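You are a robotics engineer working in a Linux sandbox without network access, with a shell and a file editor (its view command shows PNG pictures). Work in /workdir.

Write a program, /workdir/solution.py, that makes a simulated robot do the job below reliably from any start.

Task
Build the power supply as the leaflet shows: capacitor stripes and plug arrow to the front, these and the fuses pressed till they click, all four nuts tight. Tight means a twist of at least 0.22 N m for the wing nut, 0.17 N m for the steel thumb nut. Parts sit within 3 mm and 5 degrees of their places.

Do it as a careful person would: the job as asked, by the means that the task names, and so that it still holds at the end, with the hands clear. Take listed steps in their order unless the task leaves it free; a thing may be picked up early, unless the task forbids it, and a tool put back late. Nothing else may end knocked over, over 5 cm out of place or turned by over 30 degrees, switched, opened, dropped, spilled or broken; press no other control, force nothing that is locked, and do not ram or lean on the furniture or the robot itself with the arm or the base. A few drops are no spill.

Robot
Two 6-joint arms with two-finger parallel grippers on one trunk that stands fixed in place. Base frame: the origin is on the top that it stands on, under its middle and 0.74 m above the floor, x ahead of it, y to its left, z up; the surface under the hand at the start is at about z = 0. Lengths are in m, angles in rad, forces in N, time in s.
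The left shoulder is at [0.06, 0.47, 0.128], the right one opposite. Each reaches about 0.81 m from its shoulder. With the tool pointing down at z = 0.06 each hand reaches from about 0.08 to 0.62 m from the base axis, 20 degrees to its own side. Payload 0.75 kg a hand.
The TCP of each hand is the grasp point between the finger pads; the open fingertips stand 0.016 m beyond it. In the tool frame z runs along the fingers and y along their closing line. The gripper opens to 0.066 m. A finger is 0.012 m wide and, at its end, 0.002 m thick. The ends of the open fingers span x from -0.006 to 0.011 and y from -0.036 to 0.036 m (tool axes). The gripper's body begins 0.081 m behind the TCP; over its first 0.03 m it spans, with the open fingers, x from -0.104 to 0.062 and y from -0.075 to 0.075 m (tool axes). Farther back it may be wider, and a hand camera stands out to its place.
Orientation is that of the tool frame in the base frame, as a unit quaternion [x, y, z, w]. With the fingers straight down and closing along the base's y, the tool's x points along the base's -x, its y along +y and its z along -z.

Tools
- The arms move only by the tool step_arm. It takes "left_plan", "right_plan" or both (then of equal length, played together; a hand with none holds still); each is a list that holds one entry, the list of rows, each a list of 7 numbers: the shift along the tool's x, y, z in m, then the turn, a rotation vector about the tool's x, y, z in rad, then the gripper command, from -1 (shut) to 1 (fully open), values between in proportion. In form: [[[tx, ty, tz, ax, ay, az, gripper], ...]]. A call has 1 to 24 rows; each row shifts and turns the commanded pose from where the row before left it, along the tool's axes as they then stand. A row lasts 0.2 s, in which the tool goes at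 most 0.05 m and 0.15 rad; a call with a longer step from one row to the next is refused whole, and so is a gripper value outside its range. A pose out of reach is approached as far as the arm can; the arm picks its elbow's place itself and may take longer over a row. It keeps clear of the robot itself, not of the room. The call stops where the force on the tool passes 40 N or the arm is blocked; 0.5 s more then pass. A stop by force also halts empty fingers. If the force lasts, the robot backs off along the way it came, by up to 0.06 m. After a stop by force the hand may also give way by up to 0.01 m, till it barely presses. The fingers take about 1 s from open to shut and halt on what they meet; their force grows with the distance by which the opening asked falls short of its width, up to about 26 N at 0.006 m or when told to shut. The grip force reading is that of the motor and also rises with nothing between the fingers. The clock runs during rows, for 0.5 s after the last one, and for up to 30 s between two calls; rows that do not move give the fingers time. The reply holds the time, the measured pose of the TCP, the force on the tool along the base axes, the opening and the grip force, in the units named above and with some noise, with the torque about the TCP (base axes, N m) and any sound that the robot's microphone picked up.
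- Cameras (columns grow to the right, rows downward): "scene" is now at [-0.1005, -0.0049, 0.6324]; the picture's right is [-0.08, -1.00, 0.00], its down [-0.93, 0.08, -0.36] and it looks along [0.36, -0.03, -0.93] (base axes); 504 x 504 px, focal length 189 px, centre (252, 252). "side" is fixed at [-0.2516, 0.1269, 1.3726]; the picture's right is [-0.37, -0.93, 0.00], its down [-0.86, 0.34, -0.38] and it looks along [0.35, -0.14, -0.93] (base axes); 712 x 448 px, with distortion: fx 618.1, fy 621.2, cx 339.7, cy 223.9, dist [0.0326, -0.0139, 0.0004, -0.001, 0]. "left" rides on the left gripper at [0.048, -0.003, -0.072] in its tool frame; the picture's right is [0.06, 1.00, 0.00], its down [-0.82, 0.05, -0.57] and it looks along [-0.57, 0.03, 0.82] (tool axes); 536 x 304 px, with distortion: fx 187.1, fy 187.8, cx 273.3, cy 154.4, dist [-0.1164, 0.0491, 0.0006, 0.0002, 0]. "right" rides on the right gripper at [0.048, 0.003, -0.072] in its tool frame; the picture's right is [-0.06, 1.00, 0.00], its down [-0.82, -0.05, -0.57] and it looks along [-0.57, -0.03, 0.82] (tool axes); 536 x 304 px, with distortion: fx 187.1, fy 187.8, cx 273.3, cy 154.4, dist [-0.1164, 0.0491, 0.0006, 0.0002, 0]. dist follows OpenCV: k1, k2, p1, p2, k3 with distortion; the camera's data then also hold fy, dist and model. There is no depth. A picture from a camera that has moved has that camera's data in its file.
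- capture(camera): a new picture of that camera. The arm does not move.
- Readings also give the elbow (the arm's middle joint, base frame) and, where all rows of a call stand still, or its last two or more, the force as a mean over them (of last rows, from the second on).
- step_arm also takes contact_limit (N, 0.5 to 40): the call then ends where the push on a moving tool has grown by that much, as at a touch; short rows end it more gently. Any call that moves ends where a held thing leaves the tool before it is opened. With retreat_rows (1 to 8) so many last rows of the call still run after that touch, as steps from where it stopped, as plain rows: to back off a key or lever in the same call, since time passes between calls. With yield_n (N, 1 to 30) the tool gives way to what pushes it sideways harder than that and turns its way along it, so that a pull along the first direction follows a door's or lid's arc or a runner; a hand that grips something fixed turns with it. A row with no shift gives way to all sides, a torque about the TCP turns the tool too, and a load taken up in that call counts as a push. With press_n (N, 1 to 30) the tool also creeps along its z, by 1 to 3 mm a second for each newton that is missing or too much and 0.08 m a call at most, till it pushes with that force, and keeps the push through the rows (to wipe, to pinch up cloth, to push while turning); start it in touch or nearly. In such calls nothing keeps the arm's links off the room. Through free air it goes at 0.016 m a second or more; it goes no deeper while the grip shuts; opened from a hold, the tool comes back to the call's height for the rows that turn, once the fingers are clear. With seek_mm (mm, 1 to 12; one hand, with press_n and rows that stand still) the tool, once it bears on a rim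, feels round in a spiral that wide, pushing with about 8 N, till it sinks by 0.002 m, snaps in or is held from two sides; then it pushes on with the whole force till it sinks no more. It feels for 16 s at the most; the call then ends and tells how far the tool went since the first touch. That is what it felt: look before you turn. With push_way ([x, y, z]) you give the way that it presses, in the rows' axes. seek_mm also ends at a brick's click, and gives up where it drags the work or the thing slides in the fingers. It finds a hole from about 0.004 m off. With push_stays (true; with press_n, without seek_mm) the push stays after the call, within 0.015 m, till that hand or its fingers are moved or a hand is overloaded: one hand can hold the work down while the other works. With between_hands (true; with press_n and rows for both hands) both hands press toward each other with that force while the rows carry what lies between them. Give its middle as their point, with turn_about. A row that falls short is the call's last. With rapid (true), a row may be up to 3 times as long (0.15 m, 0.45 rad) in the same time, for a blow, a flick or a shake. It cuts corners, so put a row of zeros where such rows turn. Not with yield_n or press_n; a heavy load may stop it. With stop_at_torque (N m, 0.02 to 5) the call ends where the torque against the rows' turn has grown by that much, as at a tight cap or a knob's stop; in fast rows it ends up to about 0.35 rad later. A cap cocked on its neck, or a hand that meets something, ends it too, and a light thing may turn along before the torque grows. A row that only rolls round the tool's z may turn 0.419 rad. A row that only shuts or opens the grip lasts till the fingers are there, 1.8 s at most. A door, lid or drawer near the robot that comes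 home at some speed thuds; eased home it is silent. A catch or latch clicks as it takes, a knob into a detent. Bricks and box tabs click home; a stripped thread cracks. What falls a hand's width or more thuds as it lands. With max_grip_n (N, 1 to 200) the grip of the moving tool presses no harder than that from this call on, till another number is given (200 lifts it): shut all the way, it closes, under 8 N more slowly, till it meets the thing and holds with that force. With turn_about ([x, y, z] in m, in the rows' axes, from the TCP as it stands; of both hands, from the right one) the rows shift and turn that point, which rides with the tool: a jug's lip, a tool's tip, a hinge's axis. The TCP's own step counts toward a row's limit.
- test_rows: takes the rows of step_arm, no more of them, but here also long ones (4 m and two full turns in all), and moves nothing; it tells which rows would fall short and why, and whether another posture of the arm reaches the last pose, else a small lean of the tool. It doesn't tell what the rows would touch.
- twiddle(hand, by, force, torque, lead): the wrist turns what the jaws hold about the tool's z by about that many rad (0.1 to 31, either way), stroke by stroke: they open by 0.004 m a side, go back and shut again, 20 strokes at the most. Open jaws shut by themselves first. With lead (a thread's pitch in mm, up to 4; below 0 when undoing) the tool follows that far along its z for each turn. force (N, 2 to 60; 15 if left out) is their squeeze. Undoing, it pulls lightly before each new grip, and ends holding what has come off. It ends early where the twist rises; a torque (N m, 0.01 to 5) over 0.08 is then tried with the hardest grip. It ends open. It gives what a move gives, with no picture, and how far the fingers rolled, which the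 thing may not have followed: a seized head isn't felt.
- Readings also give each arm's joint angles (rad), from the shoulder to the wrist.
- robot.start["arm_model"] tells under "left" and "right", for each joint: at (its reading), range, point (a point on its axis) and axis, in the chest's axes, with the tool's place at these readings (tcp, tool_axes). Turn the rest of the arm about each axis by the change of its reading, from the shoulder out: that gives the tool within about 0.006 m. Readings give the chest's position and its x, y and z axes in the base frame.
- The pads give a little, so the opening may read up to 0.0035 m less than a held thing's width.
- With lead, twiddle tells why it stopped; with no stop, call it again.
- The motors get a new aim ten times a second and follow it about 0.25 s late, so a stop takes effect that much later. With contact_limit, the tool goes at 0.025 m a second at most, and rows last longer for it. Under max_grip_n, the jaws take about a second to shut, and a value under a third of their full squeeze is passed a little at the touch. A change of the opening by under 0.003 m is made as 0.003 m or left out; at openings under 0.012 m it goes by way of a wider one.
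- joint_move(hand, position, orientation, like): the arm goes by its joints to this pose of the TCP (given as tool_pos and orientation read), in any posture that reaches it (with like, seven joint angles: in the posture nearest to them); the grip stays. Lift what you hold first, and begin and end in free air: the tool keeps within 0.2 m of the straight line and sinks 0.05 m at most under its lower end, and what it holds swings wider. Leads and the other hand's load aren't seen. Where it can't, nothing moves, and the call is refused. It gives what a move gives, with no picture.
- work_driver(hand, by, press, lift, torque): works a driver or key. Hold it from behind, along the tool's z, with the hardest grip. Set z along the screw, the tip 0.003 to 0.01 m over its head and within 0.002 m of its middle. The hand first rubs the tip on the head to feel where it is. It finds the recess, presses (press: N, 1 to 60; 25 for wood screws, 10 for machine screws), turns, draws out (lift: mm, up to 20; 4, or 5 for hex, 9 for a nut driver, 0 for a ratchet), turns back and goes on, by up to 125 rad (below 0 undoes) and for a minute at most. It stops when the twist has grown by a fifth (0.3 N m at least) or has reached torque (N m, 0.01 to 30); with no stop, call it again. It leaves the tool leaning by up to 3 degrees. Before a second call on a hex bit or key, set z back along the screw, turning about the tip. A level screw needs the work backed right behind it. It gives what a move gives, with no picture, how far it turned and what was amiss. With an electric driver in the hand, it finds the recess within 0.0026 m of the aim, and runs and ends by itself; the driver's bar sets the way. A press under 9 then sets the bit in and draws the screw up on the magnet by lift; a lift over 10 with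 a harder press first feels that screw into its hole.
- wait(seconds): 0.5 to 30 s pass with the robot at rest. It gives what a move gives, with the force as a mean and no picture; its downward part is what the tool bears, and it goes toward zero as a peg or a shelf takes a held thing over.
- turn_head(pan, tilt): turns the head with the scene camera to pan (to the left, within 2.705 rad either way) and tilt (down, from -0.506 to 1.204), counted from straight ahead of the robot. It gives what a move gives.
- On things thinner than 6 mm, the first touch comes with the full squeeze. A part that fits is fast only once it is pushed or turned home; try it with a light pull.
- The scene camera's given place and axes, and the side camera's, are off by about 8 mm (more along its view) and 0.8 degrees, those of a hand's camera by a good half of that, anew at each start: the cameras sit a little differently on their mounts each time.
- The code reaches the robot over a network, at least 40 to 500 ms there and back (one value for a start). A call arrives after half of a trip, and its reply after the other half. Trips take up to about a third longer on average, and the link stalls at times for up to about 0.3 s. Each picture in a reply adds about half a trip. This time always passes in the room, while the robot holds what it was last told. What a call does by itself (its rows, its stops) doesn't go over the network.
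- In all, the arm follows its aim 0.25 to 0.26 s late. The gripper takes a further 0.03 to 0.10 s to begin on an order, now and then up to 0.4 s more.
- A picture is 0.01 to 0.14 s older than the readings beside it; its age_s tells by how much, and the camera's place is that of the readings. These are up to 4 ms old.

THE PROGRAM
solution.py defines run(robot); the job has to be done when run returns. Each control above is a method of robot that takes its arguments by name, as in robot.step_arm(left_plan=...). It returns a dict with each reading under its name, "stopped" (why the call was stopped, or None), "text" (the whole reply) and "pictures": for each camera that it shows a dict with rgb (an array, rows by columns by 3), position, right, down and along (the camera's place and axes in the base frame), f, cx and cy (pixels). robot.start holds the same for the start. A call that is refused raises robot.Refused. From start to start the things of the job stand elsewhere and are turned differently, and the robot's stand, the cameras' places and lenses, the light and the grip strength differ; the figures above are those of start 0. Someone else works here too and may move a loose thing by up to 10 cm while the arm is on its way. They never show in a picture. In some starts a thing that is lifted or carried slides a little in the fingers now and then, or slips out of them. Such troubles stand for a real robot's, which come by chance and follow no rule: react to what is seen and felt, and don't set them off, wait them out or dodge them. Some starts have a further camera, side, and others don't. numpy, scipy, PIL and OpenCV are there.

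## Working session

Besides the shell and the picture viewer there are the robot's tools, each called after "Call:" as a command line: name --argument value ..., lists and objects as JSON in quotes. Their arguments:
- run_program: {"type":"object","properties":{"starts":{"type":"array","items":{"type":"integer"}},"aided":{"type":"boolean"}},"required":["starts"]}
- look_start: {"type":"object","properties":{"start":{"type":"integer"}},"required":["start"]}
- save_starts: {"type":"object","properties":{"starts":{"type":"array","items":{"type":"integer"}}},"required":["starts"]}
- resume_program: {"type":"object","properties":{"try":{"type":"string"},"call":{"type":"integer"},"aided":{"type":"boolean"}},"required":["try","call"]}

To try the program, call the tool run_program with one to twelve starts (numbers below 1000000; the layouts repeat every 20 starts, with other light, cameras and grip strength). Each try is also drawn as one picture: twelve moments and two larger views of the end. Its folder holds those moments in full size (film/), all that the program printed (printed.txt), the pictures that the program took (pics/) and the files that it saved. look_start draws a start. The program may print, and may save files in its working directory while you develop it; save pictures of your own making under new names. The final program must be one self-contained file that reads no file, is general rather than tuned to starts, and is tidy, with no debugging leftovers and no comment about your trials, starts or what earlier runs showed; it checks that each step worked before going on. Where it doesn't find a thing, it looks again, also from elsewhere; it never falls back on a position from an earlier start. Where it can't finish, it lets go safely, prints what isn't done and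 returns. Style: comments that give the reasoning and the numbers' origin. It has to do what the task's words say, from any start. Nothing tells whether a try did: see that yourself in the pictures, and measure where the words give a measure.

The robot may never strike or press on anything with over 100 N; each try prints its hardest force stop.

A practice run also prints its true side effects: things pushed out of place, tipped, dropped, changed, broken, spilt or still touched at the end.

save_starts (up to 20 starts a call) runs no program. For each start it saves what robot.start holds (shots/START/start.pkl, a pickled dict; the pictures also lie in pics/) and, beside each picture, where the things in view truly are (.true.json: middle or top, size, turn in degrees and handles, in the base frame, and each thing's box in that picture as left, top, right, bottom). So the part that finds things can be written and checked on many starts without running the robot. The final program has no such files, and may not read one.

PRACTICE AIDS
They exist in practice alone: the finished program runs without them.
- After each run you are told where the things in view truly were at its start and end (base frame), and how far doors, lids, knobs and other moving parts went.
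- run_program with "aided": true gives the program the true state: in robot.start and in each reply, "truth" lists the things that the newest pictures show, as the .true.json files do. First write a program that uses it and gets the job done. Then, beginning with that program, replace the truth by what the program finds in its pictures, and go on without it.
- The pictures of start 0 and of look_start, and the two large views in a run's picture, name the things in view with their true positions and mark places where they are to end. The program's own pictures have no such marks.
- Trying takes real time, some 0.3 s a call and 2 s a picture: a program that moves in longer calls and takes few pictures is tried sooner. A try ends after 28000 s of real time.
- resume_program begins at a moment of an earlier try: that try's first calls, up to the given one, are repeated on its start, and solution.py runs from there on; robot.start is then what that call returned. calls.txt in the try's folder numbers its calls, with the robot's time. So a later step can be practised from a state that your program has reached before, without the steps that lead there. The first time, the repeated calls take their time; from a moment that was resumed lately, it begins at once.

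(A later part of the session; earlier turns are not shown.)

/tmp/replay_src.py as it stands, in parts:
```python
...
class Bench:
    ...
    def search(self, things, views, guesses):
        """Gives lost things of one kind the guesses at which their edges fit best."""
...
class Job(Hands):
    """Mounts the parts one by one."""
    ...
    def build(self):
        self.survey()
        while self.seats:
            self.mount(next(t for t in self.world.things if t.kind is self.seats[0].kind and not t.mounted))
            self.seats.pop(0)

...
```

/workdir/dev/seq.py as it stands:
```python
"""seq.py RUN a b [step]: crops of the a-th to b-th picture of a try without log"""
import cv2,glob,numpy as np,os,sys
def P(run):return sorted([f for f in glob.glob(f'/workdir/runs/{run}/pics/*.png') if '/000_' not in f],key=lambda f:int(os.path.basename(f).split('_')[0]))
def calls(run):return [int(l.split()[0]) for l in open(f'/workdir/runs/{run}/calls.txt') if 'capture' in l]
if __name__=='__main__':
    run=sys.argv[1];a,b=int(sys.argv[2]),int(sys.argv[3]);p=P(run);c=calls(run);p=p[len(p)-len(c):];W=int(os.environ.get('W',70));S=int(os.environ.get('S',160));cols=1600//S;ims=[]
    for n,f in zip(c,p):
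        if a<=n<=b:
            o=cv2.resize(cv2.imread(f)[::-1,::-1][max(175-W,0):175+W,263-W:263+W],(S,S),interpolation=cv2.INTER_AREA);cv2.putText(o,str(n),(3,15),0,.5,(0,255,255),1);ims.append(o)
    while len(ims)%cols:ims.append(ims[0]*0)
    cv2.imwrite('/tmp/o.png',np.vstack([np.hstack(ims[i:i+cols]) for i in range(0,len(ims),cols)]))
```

View /tmp/o.png

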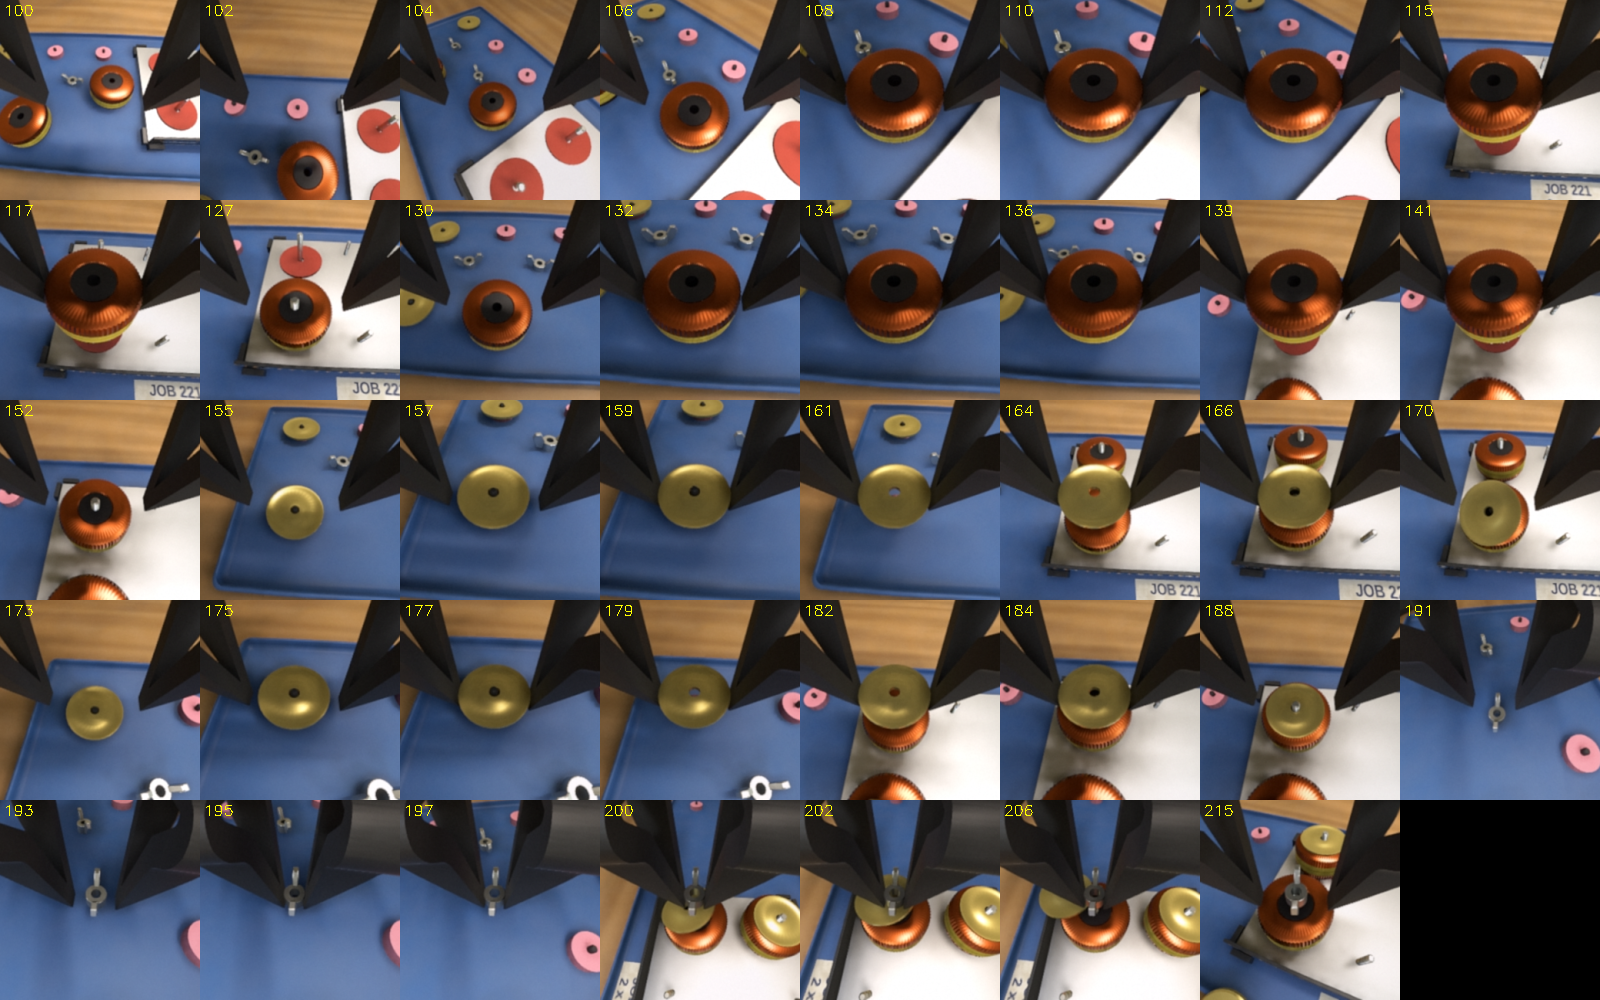

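```bash
cd /workdir && W=62 S=400 python3 dev/seq.py 031_start119 157 188; cat dev/build.py dev/tail.py; cat src/e_arm.py
```

```text
"""build.py [dev tail file] : joins src/*.py into solution.py (dev build with log, or final without)"""
import sys,glob,re
def source():
    return ''.join(open(f).read() for f in sorted(glob.glob('/workdir/src/*.py')))
if __name__=='__main__':
    s=source()
    if len(sys.argv)>1: s+=open('/workdir/dev/tail.py').read()+open('/workdir/dev/state.py').read()+(open(sys.argv[1]).read() if sys.argv[1]!='-' else '')
    else: s=re.sub(r'^ *TRACE\(.*\n','',s,flags=re.M).rstrip()+'\n'
    open('/workdir/solution.py','w').write(s);compile(s,'solution.py','exec');print(len(s.split('\n')),'lines')

# ======== development only ========
import pickle, traceback, time
np.set_printoptions(precision=2, suppress=True, linewidth=170)
LOG = []
HOOKS = {}
SAID = []
def TRACE(what, *a):
    if what in HOOKS: HOOKS[what](*a)
    elif what == 'say': SAID.append(' '.join(map(str, [f'[{len(LOG)} {NOW[0]:.0f}s]', *[round(float(x), 2) if isinstance(x, (float, np.floating)) else x for x in a]])))
NOW = [0]
class Logged:
    def __init__(s, robot): s.r = robot; s.start = robot.start; s.Refused = robot.Refused
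    def __getstate__(s): return {}
    def __getattr__(s, name):
        if name.startswith('__') or name == 'r': raise AttributeError(name)
        def call(**k):
            o = getattr(s.r, name)(**k)
            e = dict(o); e['pictures'] = {c: {a: b for a, b in p.items() if a != 'rgb'} for c, p in o.get('pictures', {}).items()}
            LOG.append((name, k, e)); NOW[0] = o.get('time_s', NOW[0])
            odd = [l for l in o['text'].split('\n') if not l.startswith(('time_s', 'left_', 'right_', 'left joints allow', 'right joints allow', 'chest', 'head', 'stops so far'))]
            if odd and name != 'capture': TRACE('say', '   >>', ' | '.join(odd)[:400])
            return o
        return call
_run = run
def run(robot):
    r = Logged(robot)
    try: globals().get('experiment', _run)(r)
    except Exception: SAID.append(traceback.format_exc()); print(SAID[-1][-300:])
    finally:
        if type(robot).__name__ != 'Fake':
            pickle.dump((robot.start, LOG), open('log.pkl', 'wb')); open('said.txt', 'w').write('\n'.join(SAID) + '\n')
    print('end', len(LOG), NOW[0], round(time.process_time()))

# ---------------------------------------------------------------------------------------------
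# The arms.
# ---------------------------------------------------------------------------------------------
MOVING = [0, 1, 3, 4, 5, 6]  # the third of the seven readings is not a joint
# What makes the true hand differ from the read one, with its likely size: the zeros of the six
# joints, the shift and turn of the camera on its mount, and the shift and tilt of the arm's foot.
ERROR_SPREAD = np.array([0.015, 0.008, 0.006, 0.04, 0.04, 0.04, 4, 4, 6, 0.006, 0.006, 0.006,
                         8, 4, 3, 0.006, 0.006, 0.0001])
STIFFNESS = np.array([290, 290, 240, 100, 100, 30.0])  # N m / rad, from force readings against lag
SCATTER = np.array([1.3, 1.9, 2.6, 1.9, 3.4, 2.0]) / 1000  # rad, of where each joint stops after like moves


class Arm:
    """Moves the true tool, given what is known of the errors, in spite of the joints' friction."""

    def __init__(self, robot, hand):
        self.robot, self.hand = robot, hand
        start, model = robot.start, robot.start["arm_model"][hand]
        chest = pose(1000 * np.array(start["chest position"]), turn(turn_of(np.transpose(start["chest axes"]))))
        self.zero, self.limits = np.array(model["at"])[MOVING], np.array(model["range"])[MOVING]
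        self.points = carry(chest, 1000 * np.array(model["point"])[MOVING])
        self.axes = unit(np.array(model["axis"])[MOVING]) @ chest[:3, :3].T
        self.end = chest @ pose(1000 * np.array(model["tcp"]), turn(turn_of(np.transpose(model["tool_axes"]))))
        self.clockwise = np.sign(self.axes[5] @ self.end[:3, 2])  # the way of the last joint that tightens a nut
        self.errors = np.zeros(18)
        self.slot = None  # where its errors lie in the world's covariance
        self.joints = self.zero.copy()
        self.aim = None  # the commanded joints; the robot doesn't tell them
        self.friction = np.ones(6)  # relative to the typical one
        self.sense = np.zeros(6)  # the way each joint was last driven
        self.lag_doubt = np.diag(np.repeat([0, 0.25 ** 2], 6))  # covariance of commanded pose and friction
        self.push = 0.0  # N, with which the tool is to bear down; below 0 for a load
        self.grip = 1.0
        self.first_rows = []  # to be played ahead of the next move
        self.clicked = False  # set by a click that is heard
        self.mounts = []
        self.read(start)
        self.lose_aim()

    # Kinematics

    def chain(self, joints):
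        """The tool's pose, the joints' axes and points on them, without errors."""
        axes, points, frame = np.zeros((6, 3)), np.zeros((6, 3)), np.eye(4)
        for i, (axis, point) in enumerate(zip(self.axes, self.points)):
            axes[i], points[i] = frame[:3, :3] @ axis, carry(frame, point)
            spin = turn(axis * (joints[i] - self.zero[i]))
            frame = frame @ pose(point - spin @ point, spin)
        return frame @ self.end, axes, points

    def foot(self):
        tilt, shoulder = turn(self.errors[15:]), self.points[1]
        return pose(shoulder - tilt @ shoulder + self.errors[12:15], tilt)

    def tool(self, joints=None):
        """The true pose of the tool at these readings of the joints, or at the present ones."""
        return self.foot() @ self.chain((self.joints if joints is None else joints) + self.errors[:6])[0]

    def mount(self):
        """The true pose of the camera in the tool's frame."""
        told = self.told_mount
        return pose(told[:3, 3] + self.errors[6:9], turn(self.errors[9:12]) @ told[:3, :3])

    def jacobian(self, joints, point):
        """The shift of a point that rides on the tool, and the tool's turn, per turn of each joint."""
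        _, axes, points = self.chain(joints + self.errors[:6])
        axes = axes @ self.foot()[:3, :3].T
        return np.vstack([np.cross(axes, point - carry(self.foot(), points)).T, axes.T])

    def error_jacobian(self, joints, point):
        """The same for a point that rides on the camera, per change of each of the 18 errors."""
        tool, none = self.tool(joints), np.zeros((3, 3))
        axes, eye = tool[:3, :3], carry(tool, self.mount()[:3, 3])
        return np.hstack([self.jacobian(joints, point), np.block([
            [axes, np.cross(axes.T, point - eye).T, np.eye(3), np.cross(np.eye(3), point - self.points[1]).T],
            [none, axes, none, np.eye(3)]])])

    def solve(self, target, joints, true=True):
        """The joint readings, near the given ones, that bring the true (or the read) tool to a pose."""
        offsets = self.errors[:6] if true else 0
        target = inverse(self.foot()) @ target if true else target
        joints = joints + offsets
        for _ in range(40):
            frame, axes, points = self.chain(joints)
            miss = np.r_[target[:3, 3] - frame[:3, 3], turn_of(target[:3, :3] @ frame[:3, :3].T)]
            step = np.linalg.solve(np.vstack([np.cross(axes, frame[:3, 3] - points).T, axes.T]), miss)
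            joints = joints + step / max(1, abs(step).max() / 0.4)
            if abs(step).max() < 1e-4:
                return joints - offsets
        raise Failed(f"out of the {self.hand} arm's reach")

    def posture(self, target):
        """The joints for a pose, with the wrist's roll wound into its range."""
        joints = self.solve(target, self.joints)
        joints[5] = wrapped(joints[5])
        if (joints < self.limits[:, 0] + 0.06).any() or (joints > self.limits[:, 1] - 0.06).any():
            raise Failed(f"out of the {self.hand} arm's reach")
        return joints

    # Readings

    def read(self, reply):
        def get(name):
            return np.array(reply[f"{self.hand}_{name}"], float)

        self.reply = self.listen(reply)
        self.told = pose(1000 * get("tool_pos"), Rotation.from_quat(get("orientation")).as_matrix())
        # The angles are rounded to 1 mrad, half a mm at the tool; the tool's pose refines them.
        coarse = get("joint angles")[MOVING]
        frame, axes, points = self.chain(coarse)
        weight = np.repeat([1 / 0.05, 1 / 0.0008], 3)
        slope = np.vstack([np.cross(axes, frame[:3, 3] - points).T, axes.T]) * weight[:, None]
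        miss = np.r_[self.told[:3, 3] - frame[:3, 3], turn_of(self.told[:3, :3] @ frame[:3, :3].T)] * weight
        self.joints = coarse + np.linalg.solve(slope.T @ slope + np.eye(6) / 0.0004 ** 2, slope.T @ miss)
        self.force = get("mean force" if f"{self.hand}_mean force" in reply else "contact_force")
        self.torque = get("torque")
        self.opening = 1000 * float(get("grip_width"))

    def listen(self, reply):
        self.clicked |= any(sound in str(reply.get("heard")) for sound in ("snap", "click"))
        return reply

    def touches(self):
        """Whether the tool bears on something. On the way down through free air, friction reads as 1 to 3 N."""
        return self.force[2] - min(self.push, 0) > 3.5

    def tugs(self):
        """Whether the tool pulls at something. On the way up through free air, friction reads as 1 to 5 N."""
        return self.force[2] - min(self.push, 0) < -6.0

    def wound(self):
        """How far the wrist is rolled from the middle of its range, the way that tightens a nut."""
        return self.clockwise * self.joints[5]

    def look(self):
        view = View(self.listen(self.robot.capture(camera=self.hand))["pictures"][self.hand], self)
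        # The camera's told place on the hand: readings are rounded, so all pictures so far are averaged.
        self.mounts.append(inverse(self.told) @ view.told)
        if len(self.mounts) <= SURVEY_VIEWS:
            mean = np.mean(self.mounts, 0)
            self.told_mount = pose(mean[:3, 3], turn(turn_of(mean[:3, :3])))
        return view

    # Motion

    def lag(self, joints):
        """How far each joint's command leads it (rad): for the sag, and for the friction against either way.

        Both were fitted to readings in free air. The shoulder's grow with the weight's lever, for
        which the reaches of elbow and wrist stand.
        """
        frame, axes, points = self.chain(joints)
        lever = (points[2] + points[4] - 2 * points[1]) @ np.cross(axes[1], Z) / 1000
        sag = np.array([0, 3.3 - 28.6 * lever, -4, 0, 0, 0])
        sag -= self.push * np.cross(axes, frame[:3, 3] - points)[:, 2] / STIFFNESS
        return sag / 1000, np.array([2.5, 5.2 + 13.7 * lever, 6.3, 1.8, 3.9, 2.6]) / 1000

    def command(self, joints, sense):
        sag, friction = self.lag(joints)
        return joints + sag + friction * self.friction * sense

    def send(self, aims, rest=0):
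        """Plays commanded joints, one per row, then so many still rows. Tells whether all were played."""
        rows, last = [], self.chain(self.aim)[0]
        for aim in aims:
            frame = self.chain(aim)[0]
            step = inverse(last) @ frame
            shift, spin = step[:3, 3], turn_of(step[:3, :3])
            parts = int(max(length(shift) / 49, length(spin) / 0.149)) + 1  # a row's limits
            for part in range(parts):
                rows.append([*(shift / parts / 1000) @ turn(spin * part / parts), *spin / parts, self.grip])
            last, self.aim = frame, aim.copy()
        return self.play(rows + [[0, 0, 0, 0, 0, 0, self.grip]] * rest)

    def play(self, rows, **options):
        rows, self.first_rows = self.first_rows + rows, []
        for first in range(0, len(rows), 24):
            plan = [[float(number) for number in row] for row in rows[first:first + 24]]
            self.read(self.robot.step_arm(**{f"{self.hand}_plan": [plan]}, **options))
            if self.reply["stopped"] or "out of reach" in self.reply["text"]:
                self.lose_aim()
                return False
        return True

    def lose_aim(self):
        """After a stop the robot commands about the pose that it is in."""
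        self.sense = np.zeros(6)
        self.aim = self.command(self.joints, self.sense)
        slope = self.jacobian(self.joints, np.zeros(3)) * (0.002, 0.01, 0.006, 0.003, 0.005, 0.005)
        self.lag_doubt[:6, :6] += slope @ slope.T

    def follow(self, path, rest=0):
        """Drives the joints along a path. Each command leads by the friction against the way ahead."""
        path = np.array([self.joints, *path])
        senses, sense = [], self.sense
        for i in range(1, len(path)):
            ahead = path[min(i + 1, len(path) - 1)] - path[max(i - 2, 0)]
            sense = np.where(abs(ahead) > 0.0012, np.sign(ahead), 0.5 * sense)
            senses.append(sense)
        aims = [self.command(joints, sense) for joints, sense in zip(path[1:], senses)]
        if abs(senses[0] - self.sense)[1:3].max() > 0.6:
            # The big joints' slack is taken up first, or the wrist would swing out before they start.
            aims.insert(0, self.command(path[0], 0.8 * senses[0]))
        self.sense = sense
        done = self.send(aims, rest)
        if done and self.push <= 0 and not self.touches():
            self.learn(path)
        return done

    def learn(self, path):
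        """Corrects aim and friction by where the joints came to rest (a Kalman filter).

        Rows are steps from the last commanded pose, so an error in that pose stays one rigid shift and turn.
        """
        twist = self.jacobian(self.joints, np.zeros(3))
        drift = twist * (0.0006 + 0.002 * min(abs(path[-1] - path[0])[:5].max(), 1))
        self.lag_doubt[:6, :6] += drift @ drift.T
        friction = self.lag(self.joints)[1]
        driven = (([self.joints, path[-1]] - path[0]) * self.sense > 0.004).any(0) & (abs(self.sense) == 1)
        miss = self.aim - self.command(self.joints, self.sense)
        slope = np.hstack([np.linalg.inv(twist), np.diag(friction * self.sense)])
        expected = slope @ self.lag_doubt @ slope.T + np.diag((SCATTER + ~driven * friction) ** 2)
        gain = self.lag_doubt @ slope.T @ np.linalg.inv(expected)
        self.lag_doubt -= gain @ expected @ gain.T
        self.aim -= slope[:, :6] @ gain[:6] @ miss
        self.friction = np.clip(self.friction + gain[6:] @ miss, 0.4, 2)

    def path(self, targets, step):
        """Joints along straight lines through true tool poses, so many mm apart."""
        path = [self.joints]
        for target in targets:
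            first, last = path[-1], self.posture(target)
            start = self.tool(first)[:3, 3]
            count = int(max(length(target[:3, 3] - start) / step, length(last - first) / 0.135)) + 1
            for share in np.arange(1, count) / count:
                guess = first + share * (last - first)
                between = pose(start + share * (target[:3, 3] - start), self.tool(guess)[:3, :3])
                path.append(self.solve(between, guess))
            path.append(last)
        return path[1:]

    def move(self, *targets, step=35, rest=0):
        return self.follow(self.path(targets, step), rest)

    def roll(self, angle, pace=0.4, rest=0, **options):
        """Turns the last joint alone, above 0 clockwise from above. Tells whether it went all the way."""
        count = int(abs(angle) / pace) + 1
        self.aim[5] += self.clockwise * angle
        return self.play([[0, 0, 0, 0, 0, step, self.grip] for step in [angle / count] * count + [0] * rest], **options)

    def relax(self, rest=0):
        """Takes the lead out of the command, so that the tool bears on nothing and gives way to all sides."""
        self.push, self.sense = 0.0, np.zeros(6)
        return self.send([self.command(self.joints, self.sense)], rest)

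    def set_opening(self, opening, wait=True):
        """Takes effect with the next move, which may wait for the fingers."""
        self.grip = float(np.clip(opening / 33 - 1, -1, 1))
        self.first_rows = [[0, 0, 0, 0, 0, 0, self.grip]] * wait
```

View /tmp/o.png

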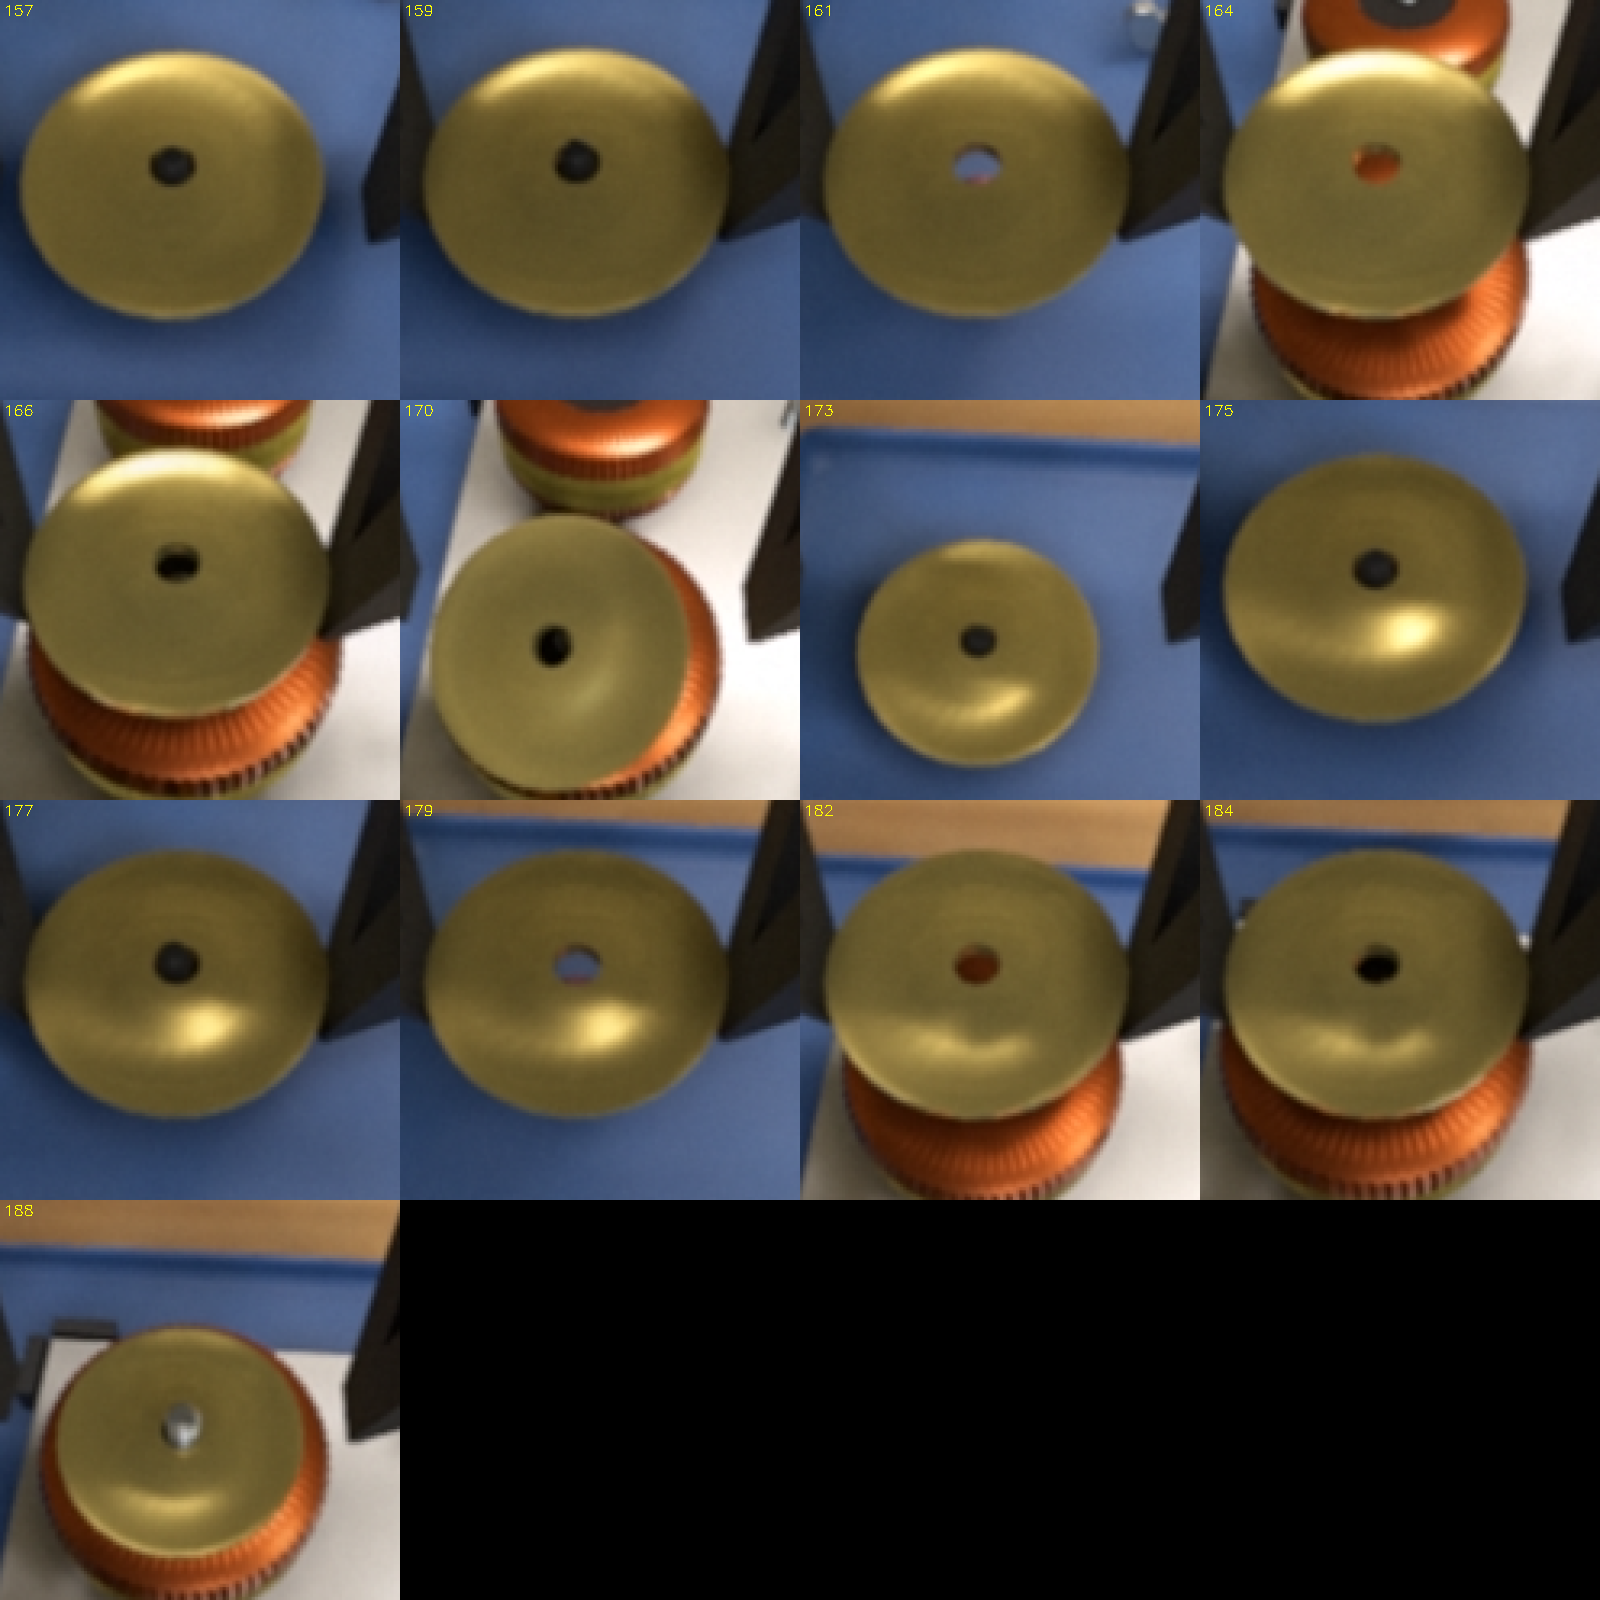

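```bash
cd /workdir && sed -n 1,138p src/c_kinds.py; sed -n 80,130p src/b_shape.py; cat dev/replay.py dev/state.py
```

```text
class Kind(Shape):
    """A shape with what is needed to find it and to take it.

    count    how many the leaflet lists
    rests    heights of its origin over the tray's floor: on its holder, if it has one, and off it
    radius   of a circle round it, seen from above
    period   the turn about z after which it looks the same (0 if it is round)
    width    what the fingers span; they close along its y, on the last of its solids
    tips     the height in its frame down to which the fingertips go
    face     the height of the face that it is searched by
    marks    (cue, region, other region, contrast): the cue is that much higher in the first region
    """

    def __init__(self, name, count, rests, radius, period, width, tips, face, marks):
        super().__init__()
        self.name, self.count, self.rests, self.radius, self.period = name, count, rests, radius, period
        self.width, self.tips, self.face, self.marks = width, tips, face, marks

    @property
    def top(self):
        return (self.solids[:, 2] + self.solids[:, 5]).max()


def band(inner, outer):
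    return lambda x, y: (np.hypot(x, y) >= inner) & (np.hypot(x, y) <= outer)


def patch(half_x, half_y, *middles):
    return lambda x, y: np.any([(abs(x - a) <= half_x) & (abs(y - b) <= half_y) for a, b in middles], 0)


# All dimensions below are the kit's own, measured by fitting these edges to close pictures. The
# contrasts are typical ones; a search accepts about half of them.
FLOOR = 5.0  # the tray's floor over the table
BOLTS = [(-37, 72), (37, 72)]  # on the chassis, whose origin is the middle of its plate's top
BOLT_TOP = 40.7
BOARD_PLACE = np.array([0.0, -39.0, 14.0])
CORNERS = [(-53, 53), (53, -53), (53, 53), (-53, -53)]  # the board's holes; the first two get the nuts
STUD_TOPS = [24.0, 24.0, 20.5, 20.5]
BOARD_TOP = 1.8  # on the board, whose origin is the middle of its underside
FUSE_CLIPS = [(-27, 22), (-27, -22)]
CAPACITOR_RINGS = [(30, 22), (30, -22)]
PLUG_SOCKET = (-48, -14)


def chassis_kind():
    sides, middle = patch(60, 6, (0, 126), (0, -126)), patch(60, 8, (0, 98), (0, -98))
    kind = Kind("chassis", 1, [9], 140, np.pi, 0, 0, 0, [
        (WARM, middle, sides, 0.7),
        (WARM, patch(6, 90, (64, 0)), patch(5, 90, (90, 0)), 0.7),
        (LIGHT, patch(60, 100, (0, 0)), sides, 0.5)])
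    kind.line((76.6, -88, 0), (76.6, 88, 0), X, WARM, FAR)
    kind.line((-76.6, -105, 0), (-76.6, 105, 0), -X, LIGHT, FAR)
    kind.line((-76.5, -105, 20.4), (-76.5, 105, 20.4), -X, LIGHT, NEAR)  # the front panel's top
    for sign in (1, -1):
        kind.line((-55, sign * 111.6, 0), (55, sign * 111.6, 0), sign * Y, WARM, FAR)
        kind.line((-55, sign * 112, 0), (55, sign * 112, 0), sign * Y, LIGHT, NEAR)
    posts = [(x, y, BOLT_TOP, 2.75) for x, y in BOLTS]
    posts += [(x, y + BOARD_PLACE[1], top, 2.35) for (x, y), top in zip(CORNERS, STUD_TOPS)]
    for x, y, top, radius in posts:
        kind.rod((x, y, 2), (x, y, top - 4), radius, -LIGHT)
        kind.drum(x, y, radius, 0, top)
    kind.box(0, 0, 76.6, 111.6, -9, 0)
    kind.box(-78, 0, 1.5, 112, -9, 20.4)
    kind.box(-94, -25, 15, 65, -9, 10)  # the display and the controls
    return kind


def board_kind():
    kind = Kind("board", 1, [10, 0], 87, 2 * np.pi, 48, 13, BOARD_TOP, [
        (GREEN, patch(4, 45, (55, 0), (-55, 0)), patch(2, 45, (66, 0), (-66, 0)), 0.5),
        (GREEN, patch(45, 4, (0, 55), (0, -55)), patch(45, 2, (0, 66), (0, -66)), 0.5),
        (LIGHT, patch(18, 36, (-38, 0)), patch(18, 36, (30, 0)), 0.4)])
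    kind.frame(1.9 * Z, 60.8, 60.8, GREEN, FAR, 4)
    kind.frame(1.0 * Z, 60.8, 60.8, GREEN, NEAR, 4)
    for x, y in CORNERS:
        kind.ring(np.array([x, y, 1.6]), 3.1, -GREEN)
    socket = np.array([*PLUG_SOCKET, 8.8])
    kind.frame(socket, 8.8, 14.8, LIGHT)
    kind.frame(socket, 6.4, 12.4, -LIGHT)
    kind.box(*PLUG_SOCKET, 8.8, 14.8, 0, 8.8)
    for x, y in CAPACITOR_RINGS:
        kind.ring(np.array([x, y, 6.3]), 15.2, -GREEN, FAR)
        kind.drum(x, y, 15.2, 0, 6.3)
    for x, y in FUSE_CLIPS:
        for end in (y - 12.5, y + 12.5):
            kind.box(x, end, 6.5, 3, 0, 9.6)
            for sign in (1, -1):
                kind.line((x + sign * 6.5, end - 2, 9.6), (x + sign * 6.5, end + 2, 9.6), sign * X, -GREEN, FAR)
    kind.box(0, 0, 60.8, 60.8, 1, BOARD_TOP)
    kind.box(0, 0, 7, 24, 0, 32)  # the heat sink, by which it is carried
    return kind


def washer_kind(name, radius, cue, contrast):
    outside = band(radius + 2, radius + 6)
    kind = Kind(name, 2, [9, 0], radius, 0, 2 * radius, -4, 3, [
        (cue, band(radius - 6, radius - 2), outside, contrast),
        (cue, band(6, 11), outside, contrast)])
    kind.ring(2.9 * Z, radius, cue, FAR)
    kind.ring(2.0 * Z, radius, cue, NEAR)
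    kind.ring(2.9 * Z, 3.5, -cue, NEAR)
    kind.drum(0, 0, radius - 0.5, 0, 2.9)
    return kind


def transformer_kind():
    kind = Kind("transformer", 2, [0], 29, 0, 58, 7, 27, [
        (RED, band(16, 24), band(5, 11), 0.7),
        (RED, band(16, 24), band(36, 42), 1.0)])
    kind.ring(27.1 * Z, 3.66, -LIGHT)
    kind.ring(27.1 * Z, 12.9, -WARM)
    kind.ring(25.7 * Z, 27.6, WARM, FAR)
    kind.ring(20.1 * Z, 29.1, RED, NEAR)  # copper over the yellow band
    kind.drum(0, 0, 29, 0, 20)
    kind.drum(0, 0, 25, 0, 25.7)
    return kind


def wing_nut_kind():
    """Its wings lie along its x. It is taken by the hub: fingers that slide off the wings' ends undo it."""
    tray = patch(8, 3, (0, 12), (0, -12))
    kind = Kind("wing nut", 2, [0], 17, np.pi, 13.6, 3, 9, [
        (LIGHT, band(3.8, 6), band(0, 2.2), 1.0),
        (WARM, band(3.8, 6), tray, 0.6),
        (WARM, patch(4, 1.5, (12, 0), (-12, 0)), tray, 0.35)])
    kind.ring(8.9 * Z, 3.03, -LIGHT)
    kind.ring(8.9 * Z, 6.8, WARM, FAR)
    for end in (1, -1):
        for sign in (1, -1):
            kind.line((end * 8, sign * 1.45, 10.5), (end * 11, sign * 1.45, 15.5), sign * Y, WARM)
            kind.line((end * 12, sign * 1.45, 16.7), (end * 15, sign * 1.45, 16.7), sign * Y, WARM)
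        kind.box(end * 14.3, 0, 2.7, 1.45, 9, 16.7)
        kind.box(end * 9, 0, 2.7, 1.45, 3, 10)
    kind.drum(0, 0, 6.8, 0, 8.9)
    return kind

"""replays a try's replies to the present source"""
import sys,pickle,cv2,numpy as np
sys.path.insert(0,'/workdir/dev')
from build import source
from mont import mont
class End(BaseException):pass
class Fake:
    replay=True
    class Refused(Exception):pass
    def __init__(s,run,upto=1e9):
        s.d=f'/workdir/runs/{run}';s.start,s.log=pickle.load(open(s.d+'/log.pkl','rb'));s.i=0;s.upto=upto
        import os;s.pics=sorted([f for f in os.listdir(s.d+'/pics') if f.endswith('png') and not f.startswith('000')],key=lambda f:int(f.split('_')[0]))
        s.pics=s.pics[len(s.pics)-sum(len(e[2]['pictures']) for e in s.log):]
    def __getattr__(s,name):
        def call(**k):
            if s.i>=min(len(s.log),s.upto) or s.log[s.i][0]!=name:print('replay ends at',s.i,name);raise End
            o=s.log[s.i][2];s.i+=1
            for c,p in o['pictures'].items():p['rgb']=cv2.imread(f'{s.d}/pics/{s.pics.pop(0)}')[...,::-1]
            return o
        return call
def load(extra=None):
    G={'__name__':'solution'};s=source()+open('/workdir/dev/tail.py').read()+open('/workdir/dev/state.py').read()+(open(extra).read() if extra else '');open('/tmp/replay_src.py','w').write(s);exec(compile(s,'/tmp/replay_src.py','exec'),G);return G
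def play(G,run,upto=1e9):
    try:G['run'](Fake(run,upto))
    except End:pass
def overlay(G,world,view,things=None,sc=2,zoom=None):
    o=cv2.resize(view.rgb.astype(np.uint8)[...,::-1],None,fx=sc,fy=sc,interpolation=cv2.INTER_CUBIC);cam=world.camera(view);sol=world.solids();c=None
    for t in things or world.things:
        if t.pose is None:continue
        f=t.where(view.joints if t.holder is view.arm else None);rel=G['inverse'](cam)@f
        P=G['carry'](f,t.kind.seen_from(G['inverse'](rel)[:3,3])[0]);keep,u,n,_=world._edges(view,t.kind,rel,~world.hidden(P,cam[:3,3],sol))
        if t is zoom:c=view.pixels(G['carry'](rel,[0,0,t.kind.face*.6]))
        if not len(u):continue
        off,ok=view.edge_offsets(u,n,t.kind.edges[keep,9:12],2)
        for p,g in zip((u+.5)*sc-.5,ok&(abs(off)<.8)):cv2.circle(o,(int(p[0]+.5),int(p[1]+.5)),1,(0,255,0) if g else (255,0,255),-1)
    if c is not None:o=cv2.getRectSubPix(o,(400,400),tuple(float(x) for x in (c+.5)*sc))
    return np.ascontiguousarray(o[::-1,::-1])
def load_run(run):
    G={'__name__':'solution'};f=f'/workdir/runs/{run}/solution.py';exec(compile(open(f).read(),f,'exec'),G);return G
def truth(G):
    for n,k,o in G['LOG'][::-1]:
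        if o.get('truth'):return o['truth']
def snapshot(b):
    import copy
    arms = [{k: v for k, v in a.__dict__.items() if k not in ('robot', 'reply', 'view')} for a in b.arms]
    things = [{**t.__dict__, 'kind': t.kind.name, 'upright_kind': None, 'holder': t.holder and t.holder.hand} for t in b.world.things]
    return copy.deepcopy(dict(arms=arms, things=things, cov=b.world.cov, tray=b.tray, parking=[b.parking[a] for a in b.arms]))
def restore(b, d):
    kinds = {k.name: k for k in LOOSE_KINDS + [CHASSIS]}; hands = {a.hand: a for a in b.arms}
    for a, e in zip(b.arms, d['arms']): a.__dict__.update(e); a.read(b.robot.start)
    b.world.things = []
    for e in d['things']:
        t = Thing(None, None); t.__dict__.update({**e, 'kind': kinds[e['kind']], 'upright_kind': kinds[e['kind']], 'holder': hands.get(e['holder'])}); b.world.things.append(t)
    b.chassis = b.world.things[0]; b.world.cov = d['cov']; b.tray = d['tray']; b.parking = dict(zip(b.arms, d['parking']))
```

```bash
cd /workdir && cat > dev/exp_six.py <<'EOF'

def experiment(robot):
    job = Job(robot); job.seats = job.seats[:6]; job.build()
EOF
python3 dev/build.py dev/exp_six.py && cat > dev/lefts.py <<'EOF'
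import glob,re,sys,numpy as np,collections
S=collections.defaultdict(list);H=collections.defaultdict(list);ST=collections.defaultdict(list)
for f in sorted(glob.glob('/workdir/runs/0*/said.txt')):
    run=f.split('/')[-2]
    if run<sys.argv[1]:continue
    cur=None;last=None
    for l in open(f):
        if '=====' in l:cur=l.split('===== ')[1].strip();last=None
        m=re.search(r'lower (\d+) \[(.*?)\] \[(.*?)\] ?(STALL)?',l)
        if m:
            last=(float(m[2].split()[2]),bool(m[4]),run)
            if m[4]:ST[cur].append(last[0])
        m=re.search(r'\[(\d+) .*  left (\w+) (\S+) (\S+)',l)
        if m:S[cur].append((float(m[3]),float(m[4]),m[2],run,m[1]));H[cur].append(last)
for k in S:
    s=sorted(S[k]);print(k,len(s),'score pct',np.percentile([x[0] for x in s],[0,2,10,50,90]).round(2),collections.Counter(x[2] for x in s));print('   low',s[:4])
    h=sorted(x for x in H[k] if x);print('   end',np.percentile([x[0] for x in h],[0,10,50,90,98,100]).round(1),'stalled ends',sum(x[1] for x in h),h[-3:]);print('   stalls',np.sort(np.round(ST[k],1))[::-1][:60])
EOF
python3 dev/lefts.py 017
```

```text
2018 lines
pad 114 score pct [0.29 0.31 0.36 0.42 0.47] Counter({'None': 114})
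   low [(0.29, 0.18, 'None', '029_start90', '95'), (0.3, 0.15, 'None', '019_start51', '91'), (0.3, 0.2, 'None', '020_start58', '68'), (0.34, 0.2, 'None', '021_start69', '91')]
   end [-0.4  3.7  5.1  6.5  7.1 10.2] stalled ends 0 [(7.13, False, '020_start53'), (7.61, False, '029_start87'), (10.19, False, '021_start62')]
   stalls [40.8 40.7 40.7 39.5]
transformer 114 score pct [0.41 0.42 0.43 0.47 0.49] Counter({'True': 114})
   low [(0.41, 0.26, 'True', '026_start6', '139'), (0.41, 0.29, 'True', '019_start43', '139'), (0.42, 0.24, 'True', '020_start52', '139'), (0.42, 0.24, 'True', '020_start58', '140')]
   end [-0.4 -0.1  0.1  0.5  0.8  1. ] stalled ends 23 [(0.84, False, '026_start4'), (0.97, False, '020_start52'), (1.0, False, '019_start42')]
   stalls [ 0.5  0.4  0.4  0.3  0.3  0.3  0.3  0.2  0.2  0.2  0.2  0.2  0.1  0.1
  0.  -0.   0.  -0.1 -0.1 -0.1 -0.1 -0.2 -0.2]
clamp disc 99 score pct [0.3  0.31 0.36 0.41 0.47] Counter({'None': 99})
   low [(0.3, 0.28, 'None', '021_start64', '194'), (0.3, 0.3, 'None', '019_start44', '180'), (0.31, 0.31, 'None', '029_start94', '178'), (0.32, 0.29, 'None', '020_start61', '177')]
   end [0.1 4.  5.9 7.2 7.9 9. ] stalled ends 0 [(7.9, False, '020_start54'), (8.45, False, '029_start97'), (9.04, False, '029_start87')]
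   stalls [10.4]
spacer 236 score pct [0.11 0.13 0.16 0.24 0.32] Counter({'None': 236})
   low [(0.11, 0.06, 'None', '029_start96', '393'), (0.13, 0.05, 'None', '021_start72', '405'), (0.13, 0.07, 'None', '019_start49', '418'), (0.13, 0.07, 'None', '026_start5', '111')]
   end [-1.5 -0.9 -0.5  0.5  1.   1.7] stalled ends 0 [(1.27, False, '020_start56'), (1.54, False, '021_start72'), (1.66, False, '018_start36')]
   stalls [23.8 23.4 21.8 21.7 18. ]
board 65 score pct [0.46 0.47 0.49 0.51 0.54] Counter({'True': 65})
   low [(0.46, 0.34, 'True', '021_start69', '456'), (0.47, 0.34, 'True', '021_start72', '446'), (0.48, 0.34, 'True', '018_start32', '217'), (0.48, 0.35, 'True', '029_start93', '456')]
   end [-0.4 -0.2  0.2  0.7  1.6  2. ] stalled ends 11 [(1.05, True, '026_start5'), (1.82, False, '026_start1'), (1.97, False, '026_start2')]
   stalls [10.   9.8  7.9  1.   0.6  0.4  0.1  0.1 -0.  -0.  -0.2 -0.2 -0.2 -0.2]
fuse 102 score pct [0.3  0.3  0.34 0.4  0.44] Counter({'True': 102})
   low [(0.3, 0.22, 'True', '029_start90', '609'), (0.3, 0.26, 'True', '029_start96', '605'), (0.3, 0.3, 'True', '019_start49', '618'), (0.32, 0.27, 'True', '021_start69', '611')]
   end [2.  2.8 3.4 4.  4.6 4.7] stalled ends 55 [(4.59, True, '019_start41'), (4.65, True, '029_start89'), (4.71, True, '018_start36')]
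   stalls [7.8 7.6 7.4 7.3 7.2 7.1 7.1 6.8 6.7 6.5 6.5 6.4 6.4 6.3 6.2 6.1 6.1 6.
 6.  5.9 5.8 5.8 5.7 5.7 5.6 5.6 5.4 5.3 5.  5.  5.  4.9 4.8 4.7 4.7 4.6
 4.6 4.4 4.4 4.3 4.2 4.2 4.2 4.1 4.1 4.1 4.1 4.  4.  4.  4.  4.  3.9 3.9
 3.9 3.9 3.8 3.8 3.8 3.8]
capacitor 92 score pct [0.39 0.43 0.45 0.49 0.53] Counter({'True': 92})
   low [(0.39, 0.29, 'True', '029_start93', '682'), (0.43, 0.33, 'True', '021_start69', '684'), (0.43, 0.33, 'True', '029_start90', '679'), (0.43, 0.36, 'True', '029_start90', '650')]
   end [0.  0.7 1.1 1.5 2.  2.1] stalled ends 6 [(2.0, False, '021_start73'), (2.01, False, '021_start62'), (2.06, False, '021_start62')]
   stalls [1.4 1.3 1.3 1.1 1.1 1. ]
plug 46 score pct [0.35 0.37 0.39 0.45 0.49] Counter({'True': 46})
   low [(0.35, 0.17, 'True', '029_start90', '701'), (0.37, 0.25, 'True', '029_start94', '694'), (0.38, 0.18, 'True', '029_start92', '806'), (0.39, 0.18, 'True', '029_start96', '698')]
   end [3.1 4.5 5.2 5.7 5.9 5.9] stalled ends 46 [(5.83, True, '019_start49'), (5.87, True, '020_start60'), (5.88, True, '020_start54')]
   stalls [6.6 6.5 6.5 6.3 6.  6.  6.  5.9 5.9 5.9 5.9 5.9 5.9 5.8 5.8 5.7 5.7 5.7
 5.7 5.7 5.7 5.6 5.6 5.6 5.5 5.5 5.5 5.5 5.5 5.4 5.4 5.4 5.2 5.2 5.2 5.2
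 5.2 5.2 5.2 5.2 5.2 5.1 5.1 4.9 4.7 4.6 4.6 4.6 4.6 4.6 4.6 4.5 4.4 4.3
 4.2 4.2 3.1]
```

Call:
run_program --starts '[119]'

```text
start 119: the program ran to its end; ended at 291 s after 179 calls; force stops 0; side effects: none; picture: runs/032_start119/film.png
truly, at the start (base frame, m): red rubber pad middle [0.327, 0.235, 0.016], turned -90.0 degrees; ring transformer middle [0.203, 0.24, 0.019], turned -90.0 degrees; clamp disc middle [0.32, 0.323, 0.016], turned -90.0 degrees; red rubber pad middle [0.327, 0.153, 0.016], turned -90.0 degrees; ring transformer middle [0.203, 0.153, 0.019], turned -90.0 degrees; clamp disc middle [0.21, 0.323, 0.016], turned -90.0 degrees; white spacer middle [0.28, -0.175, 0.012], turned -90.0 degrees; white spacer middle [0.235, -0.175, 0.012], turned -90.0 degrees; white spacer middle [0.28, -0.223, 0.012], turned -90.0 degrees; white spacer middle [0.235, -0.223, 0.012], turned -90.0 degrees; regulator board middle [0.307, -0.33, 0.031], turned -90.0 degrees; wing nut middle [0.268, 0.277, 0.014], turned -78.0 degrees; wing nut middle [0.268, 0.195, 0.014], turned -103.0 degrees; steel thumb nut middle [0.185, -0.173, 0.012], turned -90.0 degrees; steel thumb nut middle [0.185, -0.227, 0.012], turned -90.0 degrees; blue capacitor middle [0.337, -0.173, 0.025], turned -55.0 degrees
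truly, at the end (base frame, m): red rubber pad middle [0.229, 0.057, 0.016], turned -89.0 degrees; ring transformer middle [0.229, 0.057, 0.031], turned -89.0 degrees; clamp disc middle [0.229, 0.057, 0.047], turned -90.0 degrees; red rubber pad middle [0.303, 0.058, 0.016], turned -90.0 degrees; ring transformer middle [0.303, 0.057, 0.031], turned -90.0 degrees; clamp disc middle [0.303, 0.056, 0.047], turned -89.0 degrees; white spacer middle [0.28, -0.175, 0.012], turned -90.0 degrees; white spacer middle [0.235, -0.175, 0.012], turned -90.0 degrees; white spacer middle [0.28, -0.223, 0.012], turned -90.0 degrees; white spacer middle [0.235, -0.223, 0.012], turned -90.0 degrees; regulator board middle [0.307, -0.33, 0.031], turned -90.0 degrees; wing nut middle [0.268, 0.277, 0.014], turned -78.0 degrees; wing nut middle [0.268, 0.195, 0.014], turned -103.0 degrees; steel thumb nut middle [0.185, -0.173, 0.012], turned -90.0 degrees; steel thumb nut middle [0.185, -0.227, 0.012], turned -90.0 degrees; blue capacitor middle [0.337, -0.173, 0.025], turned -55.0 degrees
end 179 290.6 28
```

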